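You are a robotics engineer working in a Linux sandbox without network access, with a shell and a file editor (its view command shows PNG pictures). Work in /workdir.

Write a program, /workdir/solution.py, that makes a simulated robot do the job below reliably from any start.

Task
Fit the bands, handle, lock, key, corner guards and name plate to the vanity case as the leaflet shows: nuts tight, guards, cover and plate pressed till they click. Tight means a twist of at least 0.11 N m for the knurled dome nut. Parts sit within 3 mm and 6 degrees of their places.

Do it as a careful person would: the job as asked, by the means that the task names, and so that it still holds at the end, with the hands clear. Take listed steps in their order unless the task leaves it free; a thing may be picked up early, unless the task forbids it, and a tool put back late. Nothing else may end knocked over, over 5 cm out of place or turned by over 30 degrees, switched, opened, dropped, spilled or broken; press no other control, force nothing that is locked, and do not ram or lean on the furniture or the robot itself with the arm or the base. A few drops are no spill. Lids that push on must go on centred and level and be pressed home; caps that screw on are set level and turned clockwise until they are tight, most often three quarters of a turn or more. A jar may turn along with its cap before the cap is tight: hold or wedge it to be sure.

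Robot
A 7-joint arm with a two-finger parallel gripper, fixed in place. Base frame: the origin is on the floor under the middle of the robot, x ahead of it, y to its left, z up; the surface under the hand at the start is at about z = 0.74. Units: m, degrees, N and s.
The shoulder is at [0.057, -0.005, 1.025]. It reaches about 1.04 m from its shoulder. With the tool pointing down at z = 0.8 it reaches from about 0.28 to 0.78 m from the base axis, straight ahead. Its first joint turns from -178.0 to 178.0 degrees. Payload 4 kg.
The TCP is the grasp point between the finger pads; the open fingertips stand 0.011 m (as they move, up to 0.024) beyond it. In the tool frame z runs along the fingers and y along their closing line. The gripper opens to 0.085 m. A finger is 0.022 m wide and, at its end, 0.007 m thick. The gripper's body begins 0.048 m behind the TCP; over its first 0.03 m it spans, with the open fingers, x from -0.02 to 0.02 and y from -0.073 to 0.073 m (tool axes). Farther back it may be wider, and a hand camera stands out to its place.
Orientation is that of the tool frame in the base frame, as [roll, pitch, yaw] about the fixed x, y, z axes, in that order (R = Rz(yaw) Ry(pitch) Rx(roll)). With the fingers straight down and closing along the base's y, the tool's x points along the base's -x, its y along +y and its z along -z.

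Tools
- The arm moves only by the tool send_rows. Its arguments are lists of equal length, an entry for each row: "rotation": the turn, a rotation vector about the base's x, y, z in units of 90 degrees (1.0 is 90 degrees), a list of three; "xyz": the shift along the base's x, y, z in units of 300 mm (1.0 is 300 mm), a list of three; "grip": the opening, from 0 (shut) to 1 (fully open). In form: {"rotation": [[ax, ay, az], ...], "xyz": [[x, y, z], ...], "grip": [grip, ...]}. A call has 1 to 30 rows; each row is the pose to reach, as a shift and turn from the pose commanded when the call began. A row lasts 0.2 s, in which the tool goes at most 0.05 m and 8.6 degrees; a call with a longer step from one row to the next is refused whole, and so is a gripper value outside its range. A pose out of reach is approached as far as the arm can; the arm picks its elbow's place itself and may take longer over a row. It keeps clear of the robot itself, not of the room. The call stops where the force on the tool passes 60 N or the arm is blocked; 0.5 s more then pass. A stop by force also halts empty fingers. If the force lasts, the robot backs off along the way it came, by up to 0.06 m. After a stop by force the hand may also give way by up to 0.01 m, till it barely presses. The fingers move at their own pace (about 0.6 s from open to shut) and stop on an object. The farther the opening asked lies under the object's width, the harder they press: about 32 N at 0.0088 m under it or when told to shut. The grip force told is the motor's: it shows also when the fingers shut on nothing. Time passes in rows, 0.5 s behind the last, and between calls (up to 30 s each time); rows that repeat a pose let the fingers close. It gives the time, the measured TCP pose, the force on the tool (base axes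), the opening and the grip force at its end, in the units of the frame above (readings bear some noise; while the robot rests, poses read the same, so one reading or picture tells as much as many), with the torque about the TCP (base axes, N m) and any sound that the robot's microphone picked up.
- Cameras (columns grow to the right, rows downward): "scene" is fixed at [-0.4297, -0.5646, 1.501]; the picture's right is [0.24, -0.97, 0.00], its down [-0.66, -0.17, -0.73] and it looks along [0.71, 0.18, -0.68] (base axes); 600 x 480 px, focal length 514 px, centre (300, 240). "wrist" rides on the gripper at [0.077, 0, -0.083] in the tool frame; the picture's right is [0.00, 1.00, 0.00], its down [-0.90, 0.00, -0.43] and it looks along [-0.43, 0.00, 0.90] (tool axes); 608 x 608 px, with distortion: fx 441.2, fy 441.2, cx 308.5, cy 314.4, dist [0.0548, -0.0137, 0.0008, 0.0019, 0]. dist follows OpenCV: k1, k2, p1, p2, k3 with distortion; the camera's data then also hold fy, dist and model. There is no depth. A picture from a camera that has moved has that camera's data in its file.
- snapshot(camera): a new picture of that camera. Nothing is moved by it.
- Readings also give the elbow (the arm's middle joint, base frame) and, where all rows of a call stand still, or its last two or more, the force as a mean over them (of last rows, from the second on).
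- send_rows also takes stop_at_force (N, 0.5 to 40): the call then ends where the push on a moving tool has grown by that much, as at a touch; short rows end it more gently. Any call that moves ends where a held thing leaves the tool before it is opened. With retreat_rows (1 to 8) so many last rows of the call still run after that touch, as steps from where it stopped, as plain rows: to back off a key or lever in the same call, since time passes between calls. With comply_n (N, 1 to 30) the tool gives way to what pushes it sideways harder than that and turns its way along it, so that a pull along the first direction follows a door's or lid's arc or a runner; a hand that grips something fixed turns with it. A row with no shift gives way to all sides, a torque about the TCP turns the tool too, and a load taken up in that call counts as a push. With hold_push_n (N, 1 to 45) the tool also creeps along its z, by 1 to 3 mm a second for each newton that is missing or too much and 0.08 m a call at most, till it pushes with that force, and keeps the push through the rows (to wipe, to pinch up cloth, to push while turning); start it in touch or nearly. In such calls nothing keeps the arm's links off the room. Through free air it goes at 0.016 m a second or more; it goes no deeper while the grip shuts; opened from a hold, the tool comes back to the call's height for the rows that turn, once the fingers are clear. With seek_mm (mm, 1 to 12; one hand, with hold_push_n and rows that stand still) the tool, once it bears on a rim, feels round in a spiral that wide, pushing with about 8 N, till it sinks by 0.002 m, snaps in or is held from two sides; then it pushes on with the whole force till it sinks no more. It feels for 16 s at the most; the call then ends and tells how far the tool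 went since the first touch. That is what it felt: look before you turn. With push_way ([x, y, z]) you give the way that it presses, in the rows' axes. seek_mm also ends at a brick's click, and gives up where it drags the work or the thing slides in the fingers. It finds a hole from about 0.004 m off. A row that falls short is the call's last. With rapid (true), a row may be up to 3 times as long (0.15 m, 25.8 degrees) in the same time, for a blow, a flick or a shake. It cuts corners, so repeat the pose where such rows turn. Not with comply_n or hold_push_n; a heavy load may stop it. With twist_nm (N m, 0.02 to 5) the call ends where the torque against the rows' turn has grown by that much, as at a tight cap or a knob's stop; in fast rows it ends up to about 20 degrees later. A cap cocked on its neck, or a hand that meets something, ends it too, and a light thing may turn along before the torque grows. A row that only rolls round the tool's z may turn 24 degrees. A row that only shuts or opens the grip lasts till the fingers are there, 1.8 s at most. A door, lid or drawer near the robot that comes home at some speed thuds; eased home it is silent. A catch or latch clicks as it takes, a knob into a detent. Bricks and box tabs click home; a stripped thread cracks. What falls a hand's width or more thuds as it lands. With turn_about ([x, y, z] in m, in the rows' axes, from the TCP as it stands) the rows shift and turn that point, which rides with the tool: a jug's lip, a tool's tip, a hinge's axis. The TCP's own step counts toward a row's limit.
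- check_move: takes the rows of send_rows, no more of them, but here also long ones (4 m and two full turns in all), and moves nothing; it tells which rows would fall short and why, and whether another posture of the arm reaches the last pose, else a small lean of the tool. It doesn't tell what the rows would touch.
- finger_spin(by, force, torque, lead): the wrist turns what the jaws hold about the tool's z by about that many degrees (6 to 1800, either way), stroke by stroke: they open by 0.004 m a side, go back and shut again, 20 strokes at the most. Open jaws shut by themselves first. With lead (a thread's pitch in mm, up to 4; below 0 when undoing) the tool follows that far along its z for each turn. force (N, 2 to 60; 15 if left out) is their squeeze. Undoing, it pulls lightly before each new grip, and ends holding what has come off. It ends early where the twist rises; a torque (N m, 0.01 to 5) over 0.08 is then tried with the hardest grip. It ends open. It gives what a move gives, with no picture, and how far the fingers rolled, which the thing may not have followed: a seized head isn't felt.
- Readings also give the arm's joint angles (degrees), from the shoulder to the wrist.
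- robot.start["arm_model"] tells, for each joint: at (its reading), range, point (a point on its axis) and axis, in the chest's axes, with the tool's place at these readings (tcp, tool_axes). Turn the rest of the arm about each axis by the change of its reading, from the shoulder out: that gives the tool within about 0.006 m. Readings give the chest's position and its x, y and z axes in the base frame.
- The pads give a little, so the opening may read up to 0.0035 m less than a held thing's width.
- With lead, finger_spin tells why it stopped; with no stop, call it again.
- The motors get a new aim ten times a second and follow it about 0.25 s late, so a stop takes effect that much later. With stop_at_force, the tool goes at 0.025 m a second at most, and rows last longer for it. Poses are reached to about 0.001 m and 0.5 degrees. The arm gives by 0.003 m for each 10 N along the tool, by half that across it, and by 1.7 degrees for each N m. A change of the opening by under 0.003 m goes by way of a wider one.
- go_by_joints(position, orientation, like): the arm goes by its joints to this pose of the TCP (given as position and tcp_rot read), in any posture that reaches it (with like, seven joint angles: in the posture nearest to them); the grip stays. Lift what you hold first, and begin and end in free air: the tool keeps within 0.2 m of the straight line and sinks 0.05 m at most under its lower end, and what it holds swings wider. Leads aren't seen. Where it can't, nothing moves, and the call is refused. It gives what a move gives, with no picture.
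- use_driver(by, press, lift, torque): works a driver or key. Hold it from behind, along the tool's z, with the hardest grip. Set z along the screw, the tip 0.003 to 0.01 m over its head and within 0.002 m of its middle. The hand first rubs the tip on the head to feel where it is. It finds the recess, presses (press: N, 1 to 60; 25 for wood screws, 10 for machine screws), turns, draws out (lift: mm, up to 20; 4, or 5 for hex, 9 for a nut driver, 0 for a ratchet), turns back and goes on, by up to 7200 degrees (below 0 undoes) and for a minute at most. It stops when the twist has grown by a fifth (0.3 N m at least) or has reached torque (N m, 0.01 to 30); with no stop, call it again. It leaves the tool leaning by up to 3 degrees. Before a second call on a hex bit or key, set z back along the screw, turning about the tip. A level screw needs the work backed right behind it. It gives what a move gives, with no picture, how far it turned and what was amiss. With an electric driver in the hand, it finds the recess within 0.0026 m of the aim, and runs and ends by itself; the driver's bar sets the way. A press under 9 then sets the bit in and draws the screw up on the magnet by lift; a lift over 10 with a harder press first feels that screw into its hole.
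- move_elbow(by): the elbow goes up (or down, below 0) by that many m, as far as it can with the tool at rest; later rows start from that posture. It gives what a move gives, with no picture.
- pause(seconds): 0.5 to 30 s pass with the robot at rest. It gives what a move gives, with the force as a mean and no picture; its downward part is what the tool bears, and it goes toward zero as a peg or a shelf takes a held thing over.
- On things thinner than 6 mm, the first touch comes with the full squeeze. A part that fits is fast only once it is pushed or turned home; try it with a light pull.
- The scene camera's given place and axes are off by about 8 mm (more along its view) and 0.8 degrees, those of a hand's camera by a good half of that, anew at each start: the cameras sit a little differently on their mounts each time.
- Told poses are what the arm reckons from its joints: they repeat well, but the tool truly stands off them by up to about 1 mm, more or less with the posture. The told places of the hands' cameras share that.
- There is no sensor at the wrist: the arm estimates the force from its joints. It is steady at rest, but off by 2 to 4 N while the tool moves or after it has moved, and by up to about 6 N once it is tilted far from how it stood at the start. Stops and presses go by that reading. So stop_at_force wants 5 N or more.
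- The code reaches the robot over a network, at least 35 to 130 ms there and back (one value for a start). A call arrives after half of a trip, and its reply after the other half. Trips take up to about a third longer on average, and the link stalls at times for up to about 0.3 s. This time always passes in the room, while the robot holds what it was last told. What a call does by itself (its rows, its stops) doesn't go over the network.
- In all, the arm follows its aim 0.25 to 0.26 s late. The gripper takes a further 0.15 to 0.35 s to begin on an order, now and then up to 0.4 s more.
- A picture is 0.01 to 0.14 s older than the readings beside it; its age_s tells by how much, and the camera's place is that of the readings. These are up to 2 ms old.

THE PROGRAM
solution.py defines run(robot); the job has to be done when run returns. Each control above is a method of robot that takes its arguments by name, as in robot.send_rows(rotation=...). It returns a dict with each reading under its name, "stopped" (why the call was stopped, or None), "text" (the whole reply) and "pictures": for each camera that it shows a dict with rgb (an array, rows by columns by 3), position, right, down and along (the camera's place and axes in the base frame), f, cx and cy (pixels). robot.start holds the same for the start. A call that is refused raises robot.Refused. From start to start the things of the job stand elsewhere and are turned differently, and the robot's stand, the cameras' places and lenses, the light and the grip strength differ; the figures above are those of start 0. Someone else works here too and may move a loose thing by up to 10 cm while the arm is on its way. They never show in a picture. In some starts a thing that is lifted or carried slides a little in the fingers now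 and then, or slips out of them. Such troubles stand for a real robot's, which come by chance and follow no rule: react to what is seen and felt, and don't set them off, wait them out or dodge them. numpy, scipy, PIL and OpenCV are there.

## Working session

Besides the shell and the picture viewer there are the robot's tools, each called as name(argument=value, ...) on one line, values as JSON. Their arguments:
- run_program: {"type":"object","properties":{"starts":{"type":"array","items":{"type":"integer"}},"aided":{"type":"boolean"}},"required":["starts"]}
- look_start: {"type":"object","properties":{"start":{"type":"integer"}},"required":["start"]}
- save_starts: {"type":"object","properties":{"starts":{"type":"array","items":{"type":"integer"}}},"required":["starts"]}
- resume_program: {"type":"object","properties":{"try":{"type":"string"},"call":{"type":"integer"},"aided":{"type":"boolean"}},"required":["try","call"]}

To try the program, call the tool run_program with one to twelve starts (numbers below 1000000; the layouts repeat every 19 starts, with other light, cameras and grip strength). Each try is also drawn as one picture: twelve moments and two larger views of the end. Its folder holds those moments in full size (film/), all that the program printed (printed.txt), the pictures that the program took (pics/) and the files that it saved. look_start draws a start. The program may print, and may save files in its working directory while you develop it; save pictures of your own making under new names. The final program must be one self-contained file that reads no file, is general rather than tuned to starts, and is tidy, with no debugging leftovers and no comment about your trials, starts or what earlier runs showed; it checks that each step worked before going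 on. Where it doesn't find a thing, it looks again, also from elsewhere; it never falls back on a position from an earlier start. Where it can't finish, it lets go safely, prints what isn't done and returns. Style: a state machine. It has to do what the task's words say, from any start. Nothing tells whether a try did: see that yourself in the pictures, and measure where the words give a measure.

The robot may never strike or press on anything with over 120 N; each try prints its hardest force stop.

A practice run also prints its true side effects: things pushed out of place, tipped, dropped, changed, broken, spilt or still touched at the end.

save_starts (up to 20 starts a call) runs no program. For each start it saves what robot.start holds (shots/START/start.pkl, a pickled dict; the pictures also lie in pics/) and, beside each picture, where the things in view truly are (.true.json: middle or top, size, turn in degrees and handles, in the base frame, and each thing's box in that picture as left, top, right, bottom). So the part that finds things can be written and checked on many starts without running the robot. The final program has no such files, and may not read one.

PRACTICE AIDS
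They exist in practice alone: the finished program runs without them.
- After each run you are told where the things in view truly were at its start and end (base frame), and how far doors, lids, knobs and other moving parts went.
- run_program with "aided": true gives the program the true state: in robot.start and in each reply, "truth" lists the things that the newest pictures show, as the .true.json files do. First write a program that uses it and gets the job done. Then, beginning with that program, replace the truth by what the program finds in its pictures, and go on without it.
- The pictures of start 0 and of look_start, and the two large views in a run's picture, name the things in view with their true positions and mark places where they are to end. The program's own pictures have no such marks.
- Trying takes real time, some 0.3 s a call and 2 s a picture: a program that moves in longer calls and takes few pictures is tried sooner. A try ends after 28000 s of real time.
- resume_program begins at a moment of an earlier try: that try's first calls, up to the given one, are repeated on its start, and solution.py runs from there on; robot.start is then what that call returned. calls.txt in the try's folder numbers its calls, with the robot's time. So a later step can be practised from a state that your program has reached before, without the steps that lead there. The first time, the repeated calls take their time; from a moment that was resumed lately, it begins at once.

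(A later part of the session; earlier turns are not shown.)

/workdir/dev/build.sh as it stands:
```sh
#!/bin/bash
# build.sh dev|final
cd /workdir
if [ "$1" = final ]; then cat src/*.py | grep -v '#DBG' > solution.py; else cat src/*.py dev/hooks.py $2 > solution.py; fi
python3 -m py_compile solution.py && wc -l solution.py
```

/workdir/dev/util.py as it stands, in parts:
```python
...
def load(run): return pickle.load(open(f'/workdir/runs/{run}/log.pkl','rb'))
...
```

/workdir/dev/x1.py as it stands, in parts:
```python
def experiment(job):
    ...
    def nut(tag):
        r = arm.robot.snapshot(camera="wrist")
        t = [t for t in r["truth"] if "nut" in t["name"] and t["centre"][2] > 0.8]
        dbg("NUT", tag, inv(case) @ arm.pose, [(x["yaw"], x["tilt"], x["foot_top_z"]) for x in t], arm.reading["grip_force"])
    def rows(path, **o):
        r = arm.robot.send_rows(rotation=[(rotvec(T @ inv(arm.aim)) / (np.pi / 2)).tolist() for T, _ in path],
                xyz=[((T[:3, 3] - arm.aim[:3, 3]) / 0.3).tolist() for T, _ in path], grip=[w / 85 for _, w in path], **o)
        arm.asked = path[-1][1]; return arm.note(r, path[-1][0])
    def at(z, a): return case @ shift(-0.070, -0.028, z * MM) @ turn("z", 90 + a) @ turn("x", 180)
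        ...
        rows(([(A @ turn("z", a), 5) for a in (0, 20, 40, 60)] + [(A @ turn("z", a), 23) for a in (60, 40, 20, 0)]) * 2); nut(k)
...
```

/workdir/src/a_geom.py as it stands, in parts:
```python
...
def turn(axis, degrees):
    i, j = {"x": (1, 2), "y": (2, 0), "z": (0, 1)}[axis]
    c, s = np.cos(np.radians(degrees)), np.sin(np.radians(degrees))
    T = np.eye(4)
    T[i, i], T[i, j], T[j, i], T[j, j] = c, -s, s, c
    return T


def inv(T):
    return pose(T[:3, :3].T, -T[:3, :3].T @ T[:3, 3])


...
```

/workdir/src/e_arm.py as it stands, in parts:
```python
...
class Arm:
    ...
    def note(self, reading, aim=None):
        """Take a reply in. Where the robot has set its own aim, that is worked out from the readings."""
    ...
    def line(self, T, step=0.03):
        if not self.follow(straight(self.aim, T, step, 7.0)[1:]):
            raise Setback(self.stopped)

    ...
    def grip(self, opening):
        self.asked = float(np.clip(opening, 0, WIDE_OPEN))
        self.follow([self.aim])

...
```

```bash
cd /workdir; grep -E "TW|NUT|heard|Error|hold_push" runs/016_start6/log.txt | sed -E 's/ q [-0-9,]+//; s/.push_way.*\}//; s/send_rows//' | cut -c1-150
```

```text
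3 564s NUT 0 [-70.4 -27.7 42.8 y119.5 t179.7] ((16.000 0 (0.841 0.856))) 0.000
5 570s NUT 1 [-69.9 -29.0 41.8 y119.6 t179.5] ((-40.000 0 (0.841 0.856))) 0.100
8 574s    .  4 {'hold_push_n': 6,  w17.7 F [0.1 0.9 6.9] Mz 0.060 z868.1 
9 576s    .  9 {'hold_push_n': 6} w17.2 F [-0.4  1.2  2.8] Mz 0.120 z864.4 
12 578s NUT (6 0.170) [-69.4 -27.5 40.7 y63.8 t179.8] ((-43.000 0 (0.841 0.856))) 0.000
15 583s    .  4 {'hold_push_n': 12,  w17.7 F [-0.9  1.5  8.7] Mz 0.080 z865.5 
16 586s    .  9 {'hold_push_n': 12} w17.7 F [-1.5  2.5 11.5] Mz 0.110 z864.4 
19 588s NUT (12 0.130) [-70.8 -28.2 39.4 y64.4 t179.6] ((-98.000 0 (0.841 0.856))) 0.200
22 593s    .  4 {'hold_push_n': 18,  w17.7 F [-3.7  3.7 19. ] Mz -0.080 z864.5 
23 595s    .  9 {'hold_push_n': 18} w18.0 F [-4.2  6.6 19. ] Mz -0.120 z864.1 
26 598s NUT (18 0.090) [-70.7 -28.5 39.2 y64.2 t179.4] ((-149.000 0 (0.841 0.856))) 0.000
29 603s    .  4 {'hold_push_n': 24,  w18.0 F [-5.1  6.3 24. ] Mz 0.040 z864.3 
30 605s    .  9 {'hold_push_n': 24} w17.7 F [-2.5  6.  21.6] Mz 0.160 z864.1 
33 608s NUT (24 0.180) [-70.5 -27.7 39.2 y64.0 t179.5] ((171.000 0 (0.841 0.856))) 0.000
36 612s    .  4 {'hold_push_n': 24,  w17.7 F [-3.3  6.7 23.2] Mz -0.050 z864.5 
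37 615s    .  9 {'hold_push_n': 24} w17.7 F [-2.8  6.3 24. ] Mz 0.110 z864.1 
40 617s NUT (24 0.140) [-70.7 -27.8 39.3 y63.9 t179.4] ((131.000 0 (0.841 0.856))) 0.000
43 622s    .  4 {'hold_push_n': 32,  w17.7 F [-4.2 10.  32.4] Mz -0.020 z864.0 
44 625s    .  9 {'hold_push_n': 32} w18.0 F [-4.1 10.2 31.5] Mz 0.330 z863.9 
47 628s NUT (32 0.280) [-70.8 -28.2 39.1 y64.3 t179.7] ((89.000 0 (0.840 0.856))) 0.100
50 633s    .  4 {'hold_push_n': 32,  w25.2 F [ 1.9  6.  31.5] Mz -0.410 z863.5 
51 636s    .  9 {'hold_push_n': 32} w17.2 F [-4.8 12.1 33.9] Mz 0.120 z863.7 
54 638s NUT (32 0.150) [-70.7 -28.6 38.8 y63.8 t179.6] ((78.000 0 (0.840 0.856))) 0.000
57 644s    .  4 {'hold_push_n': 40,  w24.8 F [ 0.5 10.4 40.9] Mz -0.560 z863.6 
58 647s    .  9 {'hold_push_n': 40} w17.2 F [-8.1 14.5 38.5] Mz 0.330 z863.9 
61 649s NUT (40 0.210) [-70.4 -28.0 39.0 y64.1 t179.5] ((78.000 0 (0.840 0.856))) 0.000
64 655s    .  4 {'hold_push_n': 40,  w26.4 F [ 2.2 13.1 41.1] Mz -0.470 z863.3 
65 657s    .  9 {'hold_push_n': 40} w17.2 F [-5.6 10.6 36.8] Mz 0.220 z863.9 
68 660s NUT (40 0.220) [-70.0 -27.0 39.0 y63.9 t179.6] ((78.000 0 (0.840 0.856))) 0.000
```

```bash
cd /workdir && python3 - <<'E'
s=open('dev/x1.py').read(); s=s[:s.index('    def trial')]
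s+='''    def stroke(z, s=1, **o):
        arm.line(at(z, 25 * s)); arm.grip(0); A = arm.aim
        rows([(A @ turn("z", s * a), 0) for a in (0, 8, 16, 24, 32, 40, 48)], **o); m = arm.reading["wrist_torque"][2]; f = arm.force; T = inv(case) @ arm.pose
        if o: arm.note(arm.reading)
        arm.grip(23); nut((z, s, o, T[2, 3] * 1000, f, m - arm.reading["wrist_torque"][2]))
    for z in (41, 40, 39, 38, 37): stroke(z)
    stroke(43, -1); stroke(43); stroke(43)
    stroke(39, hold_push_n=12); stroke(43, -1); stroke(43); stroke(43)
'''
open('dev/x1.py','w').write(s)
E
python3 dev/resume.py 009_start6 274 dev/x1.py
```

```text
1746 solution.py
state (270, 'PLACE')
```

resume_program(try="011_start6", call=311, aided=true)

```text
start 6: the program ran to its end; ended at 648 s after 65 calls; force stops 0; side effects: none; picture: runs/017_start6/film.png
truly, at the start (base frame, m): red vanity case middle [0.36, -0.283, 0.794], turned -91.0 degrees; tan leather band middle [0.631, 0.012, 0.76], turned -135.0 degrees; tan leather band middle [0.589, -0.03, 0.76], turned -135.0 degrees; tan leather handle middle [0.524, -0.092, 0.782], turned -45.0 degrees; brass handle bridge middle [0.537, -0.48, 0.746], turned 150.0 degrees; brass handle bridge middle [0.791, -0.018, 0.746], turned 161.0 degrees; steel lock barrel middle [0.26, -0.474, 0.759], turned -99.0 degrees; small case key middle [0.105, -0.586, 0.767], turned -135.0 degrees; steel handle saddle middle [0.689, -0.123, 0.762], turned -135.0 degrees; steel handle saddle middle [0.728, -0.084, 0.762], turned -135.0 degrees; brass corner guard middle [0.475, -0.45, 0.749], turned 176.0 degrees; brass corner guard middle [0.05, -0.588, 0.758], turned 29.0 degrees; knurled dome nut middle [0.433,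 -0.62, 0.748], turned -32.0 degrees; knurled dome nut middle [0.122, -0.317, 0.748], turned -44.0 degrees; knurled dome nut middle [0.046, -0.719, 0.748], turned -128.0 degrees; knurled dome nut middle [0.373, -0.801, 0.748], turned 101.0 degrees
truly, at the end (base frame, m): red vanity case middle [0.359, -0.283, 0.794], turned -91.0 degrees; tan leather band middle [0.36, -0.214, 0.827], turned -91.0 degrees; tan leather band middle [0.358, -0.353, 0.827], turned -91.0 degrees; tan leather handle middle [0.36, -0.282, 0.856], turned -91.0 degrees; brass handle bridge middle [0.361, -0.213, 0.843], turned 88.0 degrees; brass handle bridge middle [0.359, -0.353, 0.843], turned 90.0 degrees; steel lock barrel middle [0.26, -0.474, 0.759], turned -99.0 degrees; small case key middle [0.105, -0.586, 0.767], turned -135.0 degrees; steel handle saddle middle [0.361, -0.213, 0.833], turned -91.0 degrees; steel handle saddle middle [0.359, -0.353, 0.833], turned 89.0 degrees; brass corner guard middle [0.475, -0.45, 0.749], turned 176.0 degrees; brass corner guard middle [0.05, -0.588, 0.758], turned 29.0 degrees; knurled dome nut middle [0.433, -0.62, 0.748], turned -32.0 degrees; knurled dome nut middle [0.333, -0.213, 0.849], turned -119.0 degrees; knurled dome nut middle [0.046, -0.719, 0.748], turned -128.0 degrees; knurled dome nut middle [0.373, -0.801, 0.748], turned 101.0 degrees
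```

```bash
cd /workdir; grep -E "NUT|heard|Error" runs/017_start6/log.txt | sed -E 's/\[-[67][^]]*t1[^]]*\]//' | cut -c1-150
```

```text
3 564s NUT 0  ((16.000 0 (0.841 0.856))) 0.000
5 570s NUT 1  ((-40.000 0 (0.841 0.856))) 0.100
10 576s NUT (41 1 {} 40.655 [ 2.2  2.9 -0.2] 0.050)  ((-40.000 0 (0.841 0.856))) 0.000
15 582s NUT (40 1 {} 39.958 [0.2 4.8 0.2] 0.070)  ((-40.000 0 (0.841 0.856))) 0.000
20 589s NUT (39 1 {} 39.551 [-1.2  4.3  3.1] 0.080)  ((-69.000 0 (0.841 0.856))) 0.000
25 596s NUT (38 1 {} 39.451 [-1.9  1.7  5.8] 0.060)  ((-101.000 0 (0.841 0.856))) 0.100
30 604s NUT (37 1 {} 39.456 [-0.4  4.6  7.8] 0.070)  ((-132.000 0 (0.841 0.856))) 0.000
35 609s NUT (43 -1 {} 40.456 [0.1 2.9 0.1] -0.040)  ((-132.000 0 (0.841 0.856))) 0.100
40 615s NUT (43 1 {} 42.451 [ 1.   4.8 -1.1] -0.010)  ((-132.000 0 (0.841 0.856))) 0.100
45 622s NUT (43 1 {} 42.655 [1.2 4.  0.4] 0.020)  ((-132.000 0 (0.841 0.856))) 0.000
50 629s NUT (39 1 {'hold_push_n': 12} 39.248 [-4.3  3.7 13.5] 0.150)  ((-156.000 0 (0.841 0.856))) 0.000
55 635s NUT (43 -1 {} 39.474 [1.3 8.9 3.7] -0.070)  ((-119.000 0 (0.841 0.856))) 0.100
60 641s NUT (43 1 {} 41.250 [ 1.   7.2 -0.8] 0.160)  ((-119.000 0 (0.841 0.856))) 0.100
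65 648s NUT (43 1 {} 42.654 [ 0.8 10.6  0.8] 0.120)  ((-119.000 0 (0.841 0.856))) 0.100
```

```bash
cd /workdir
for r in 007_start0 007_start6 008_start0 008_start6; do echo $r; grep -E "hold_push|verify|grasp P" runs/$r/log.txt | grep -v "None \[" | sed -E "s/.*hold_push_n': ([0-9]+).* z([0-9.]+) q [-0-9,]+ */\1:\2 /; s/.*verify Fit\(([0-9.]+) [^)]*\)(.*)/V \1 \2\n/; s/.*spin=([0-9]+).*\) \[[^y]*(y[^]]*)\].*/G \1 \2/" | tr '\n' ' ' | sed 's/ G /\nG /g'; echo; done | cut -c1-220; grep -E "before grasp| refine" runs/009_start6/log.txt | tail -3 | cut -c1-200;  grep -h "before grasp" runs/00[89]*/log.txt | sed -E 's/.*Fit\(([0-9.]+) .*\(([0-9.]+) .*/\1/' | tr '\n' ' '
```

```text
007_start0

007_start6
G 75 y-105.0 t156.0 64 147s    . send_rows 3 {'hold_push_n': 8, 'push_way': [0, 0, -1]} w18.9 F [ 0.6  2.  -0.4] M [-0.19 -0.03  0.26] q [  -6   28    0  112   30   47 -120]  mean force=[1.22, 1.14, -0.24] 65 148s    . s
G 30 y-150.0 t180.0 
008_start0
G 45 y45.0 t180.0 7:852.5  11:852.4  15:852.4  20:852.4  28:852.1  36:852.0  V 0.86  [-0.52 -0.26 -0.28 | 0.2 1.0 0.2] 
G 60 y-120.0 t156.0 7:857.2  11:857.2  15:857.2  20:857.1  28:855.7  36:853.9  V 0.88  [-0.21 -0.50 -0.42 | 0.0 0.3 -0.3] 
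G 45 y-135.0 t174.0 7:853.4  11:853.4  15:853.4  20:853.4  28:852.9  36:852.7  V 0.89  [-0.19 -0.34 -0.11 | -0.0 -0.0 0.1] 
G 90 y90.0 t156.0 7:856.2  11:856.2  15:856.2  20:856.0  28:854.4  36:854.2  V 0.86  [-0.61 0.06 -0.06 | 0.4 -0.1 1.0] 
G 90 y-90.0 t180.0 V 0.63  [-0.71 0.06 2.13 | 1.4 -0.3 0.1] 
G 90 y-90.0 t180.0 
008_start6
G 75 y-105.0 t156.0 7:856.0  11:855.8  15:853.7  20:853.4  28:853.2  36:853.2  V 0.76  [-0.50 -0.41 -0.67 | 0.8 0.3 0.4] 
G 30 y-150.0 t180.0 7:851.5  11:851.5  15:851.1  20:851.1  28:850.9  36:850.7  V 0.82  [-0.52 -0.20 -0.51 | -0.4 0.8 0.5] 
G 60 y60.0 t180.0 7:852.5  11:852.5  15:851.5  20:851.0  28:850.7  36:850.3  V 0.65  [-0.24 0.06 -0.48 | 6.8 -1.0 -0.6] 
G 30 y-150.0 t180.0 7:854.6  11:854.0  15:852.7  20:852.2  28:851.7  36:851.5  V 0.73  [-0.10 -0.21 0.97 | 0.9 0.7 0.4] 
G 90 y-90.0 t180.0 
424 716s refine Fit(0.75 297 [150.65 -510.12 747.57 | 4.7 -3.8 1.4]) Fit(0.72 295 [150.32 -510.30 747.89 | 0.0 -0.0 0.7])
429 733s refine Fit(0.49 463 [150.60 -510.13 747.52 | 4.6 -3.2 0.8]) Fit(0.47 461 [150.32 -510.31 747.87 | 0.0 -0.0 0.2])
429 733s before grasp Fit(0.47 461 [150.32 -510.31 747.87 | 0.0 -0.0 0.2]) (0.028 165.919)
0.74 0.77 0.75 0.79 0.79 0.78 0.75 0.58 0.54 0.68 0.70 0.76 0.69 0.80 0.68 0.74 0.60 0.57 0.68 0.64 0.83 0.80 0.64 0.79 0.66 0.70 0.70 0.75 0.73 0.76 0.73 0.75 0.47 
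```

```bash
cd /workdir && python3 - <<'E'
import pickle,glob
for d in sorted(glob.glob('runs/00[789]*')):
    C=[c for c in pickle.load(open(d+'/calls.pkl','rb')) if not isinstance(c[2],str)]
    print(d,[(i,c[2].get('heard'),{k:v for k,v in c[1].items() if k in('hold_push_n','stop_at_force')},c[2]['text'].split(']]')[-1].strip()[:60]) for i,c in enumerate(C) if 'heard' in c[2] or 'heard' in c[2].get('text','')])
E
grep -E "seated|pressed" runs/008_start0/log.txt | head -14 | cut -c1-100;  grep -E "seated|pressed|verify" runs/007_start6/log.txt | head -14 | cut -c1-130; grep -h "before grasp" runs/00[89]*/log.txt | sed -E 's/.*\(([0-9.]+) [0-9.]+\)$/\1/' | tr '\n' ' '
```

```text
runs/007_start0 [(59, 'thud', {}, 'heard: thud')]
runs/007_start6 [(65, 'snap', {'hold_push_n': 14}, 'heard: snap')]
runs/008_start0 [(77, 'snap', {'stop_at_force': 6}, 'heard: snap\nstopped in row 13: the force on the tool changed'), (112, 'snap', {'stop_at_force': 6}, 'heard: snap\nstopped in row 13: the force on the tool changed'), (169, 'snap', {'stop_at_force': 6}, 'heard: snap\nstopped in row 13: the force on the tool changed'), (230, 'snap', {'stop_at_force': 6}, 'heard: snap\nstopped in row 13: the force on the tool changed')]
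runs/008_start6 [(55, 'snap', {'stop_at_force': 6}, 'heard: snap\nstopped in row 13: the force on the tool changed'), (90, 'snap', {'stop_at_force': 6}, 'heard: snap\nstopped in row 13: the force on the tool changed'), (145, 'snap', {'stop_at_force': 6}, 'heard: snap\nstopped in row 13: the force on the tool changed'), (200, 'snap', {'stop_at_force': 6}, 'heard: snap\nstopped in row 13: the force on the tool changed')]
runs/009_start0 []
runs/009_start6 []
77 172s seated [-0.34 -1.10 -0.63 | 0.2 -0.1 0.1] [ 3.6 -0.7 -0.2]
79 173s pressed 7 [-0.31 -1.06 -0.67 | 0.1 0.0 0.1] [4.8 1.5 5.9]
80 175s pressed 11 [-0.41 -1.09 -0.83 | 0.0 0.2 0.1] [2.9 2.4 9.9]
81 176s pressed 15 [-0.41 -1.09 -0.83 | 0.0 0.2 0.1] [ 2.5  3.3 13.7]
82 177s pressed 20 [-0.45 -1.13 -0.87 | -0.0 0.3 0.1] [ 1.8  4.9 19.6]
83 179s pressed 28 [-0.48 -1.03 -1.14 | 0.2 0.4 0.1] [ 0.9  7.2 27.1]
84 180s pressed 36 [-0.48 -0.96 -1.20 | 0.3 0.4 0.1] [-0.4  9.6 36.7]
112 225s seated [0.25 0.08 -0.72 | -0.2 -0.1 0.3] [ 2.4  0.5 -2.2]
114 227s pressed 7 [0.21 -0.04 -0.77 | -0.3 -0.0 0.2] [0.3 2.1 6.4]
115 228s pressed 11 [0.21 -0.04 -0.77 | -0.3 -0.0 0.2] [-0.6  2.7 11. ]
116 229s pressed 15 [0.25 -0.01 -0.80 | -0.4 0.0 0.2] [-1.4  3.6 15.6]
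117 231s pressed 20 [0.26 -0.08 -0.92 | -0.6 -0.0 0.2] [-2.3  4.6 19.5]
118 232s pressed 28 [0.13 -0.51 -2.37 | -0.8 0.0 0.2] [-4.1  5.6 27.8]
119 234s pressed 36 [-0.35 -0.72 -4.21 | -1.1 -0.1 0.1] [-5.5  5.9 36.6]
62 146s seated [-0.22 -0.29 16.20 | -0.2 -0.0 0.3] [ 0.  -0.3  0. ]
64 147s pressed 8 [-0.08 -0.18 7.00 | -0.2 -0.0 0.3] [ 0.6  2.  -0.4] .6, -119.8]
65 148s pressed 14 [0.14 0.38 -2.49 | -0.3 -0.2 0.4] [-0.9  1.7 15.6] 9, 1.3908]
66 149s pressed 20 [0.31 0.46 -3.77 | -0.3 -0.3 0.3] [-0.1  1.6 18.1] [0.267, -0.0231, 1.39]
67 150s pressed 28 [0.37 0.46 -4.09 | -0.3 -0.2 0.3] [-4.2  2.1 26.7] [0.268, -0.0229, 1.39]
68 152s pressed 36 [0.35 0.40 -4.22 | -0.4 -0.2 0.3] [-6.4  1.8 36.3] 0.268, -0.0229, 1.39]
75 161s verify Fit(0.73 805 [447.13 -135.50 823.72 | 0.7 0.2 -0.6]) [-0.39 -0.51 -1.42 | 0.9 -0.0 0.1]
0.841 0.841 0.844 0.905 0.792 0.830 0.792 0.729 0.767 0.574 0.763 0.854 0.657 0.808 0.624 0.821 0.734 0.764 0.776 0.768 0.865 0.904 0.692 0.824 0.780 0.867 0.779 0.892 0.764 0.766 0.777 0.838 0.028 
```

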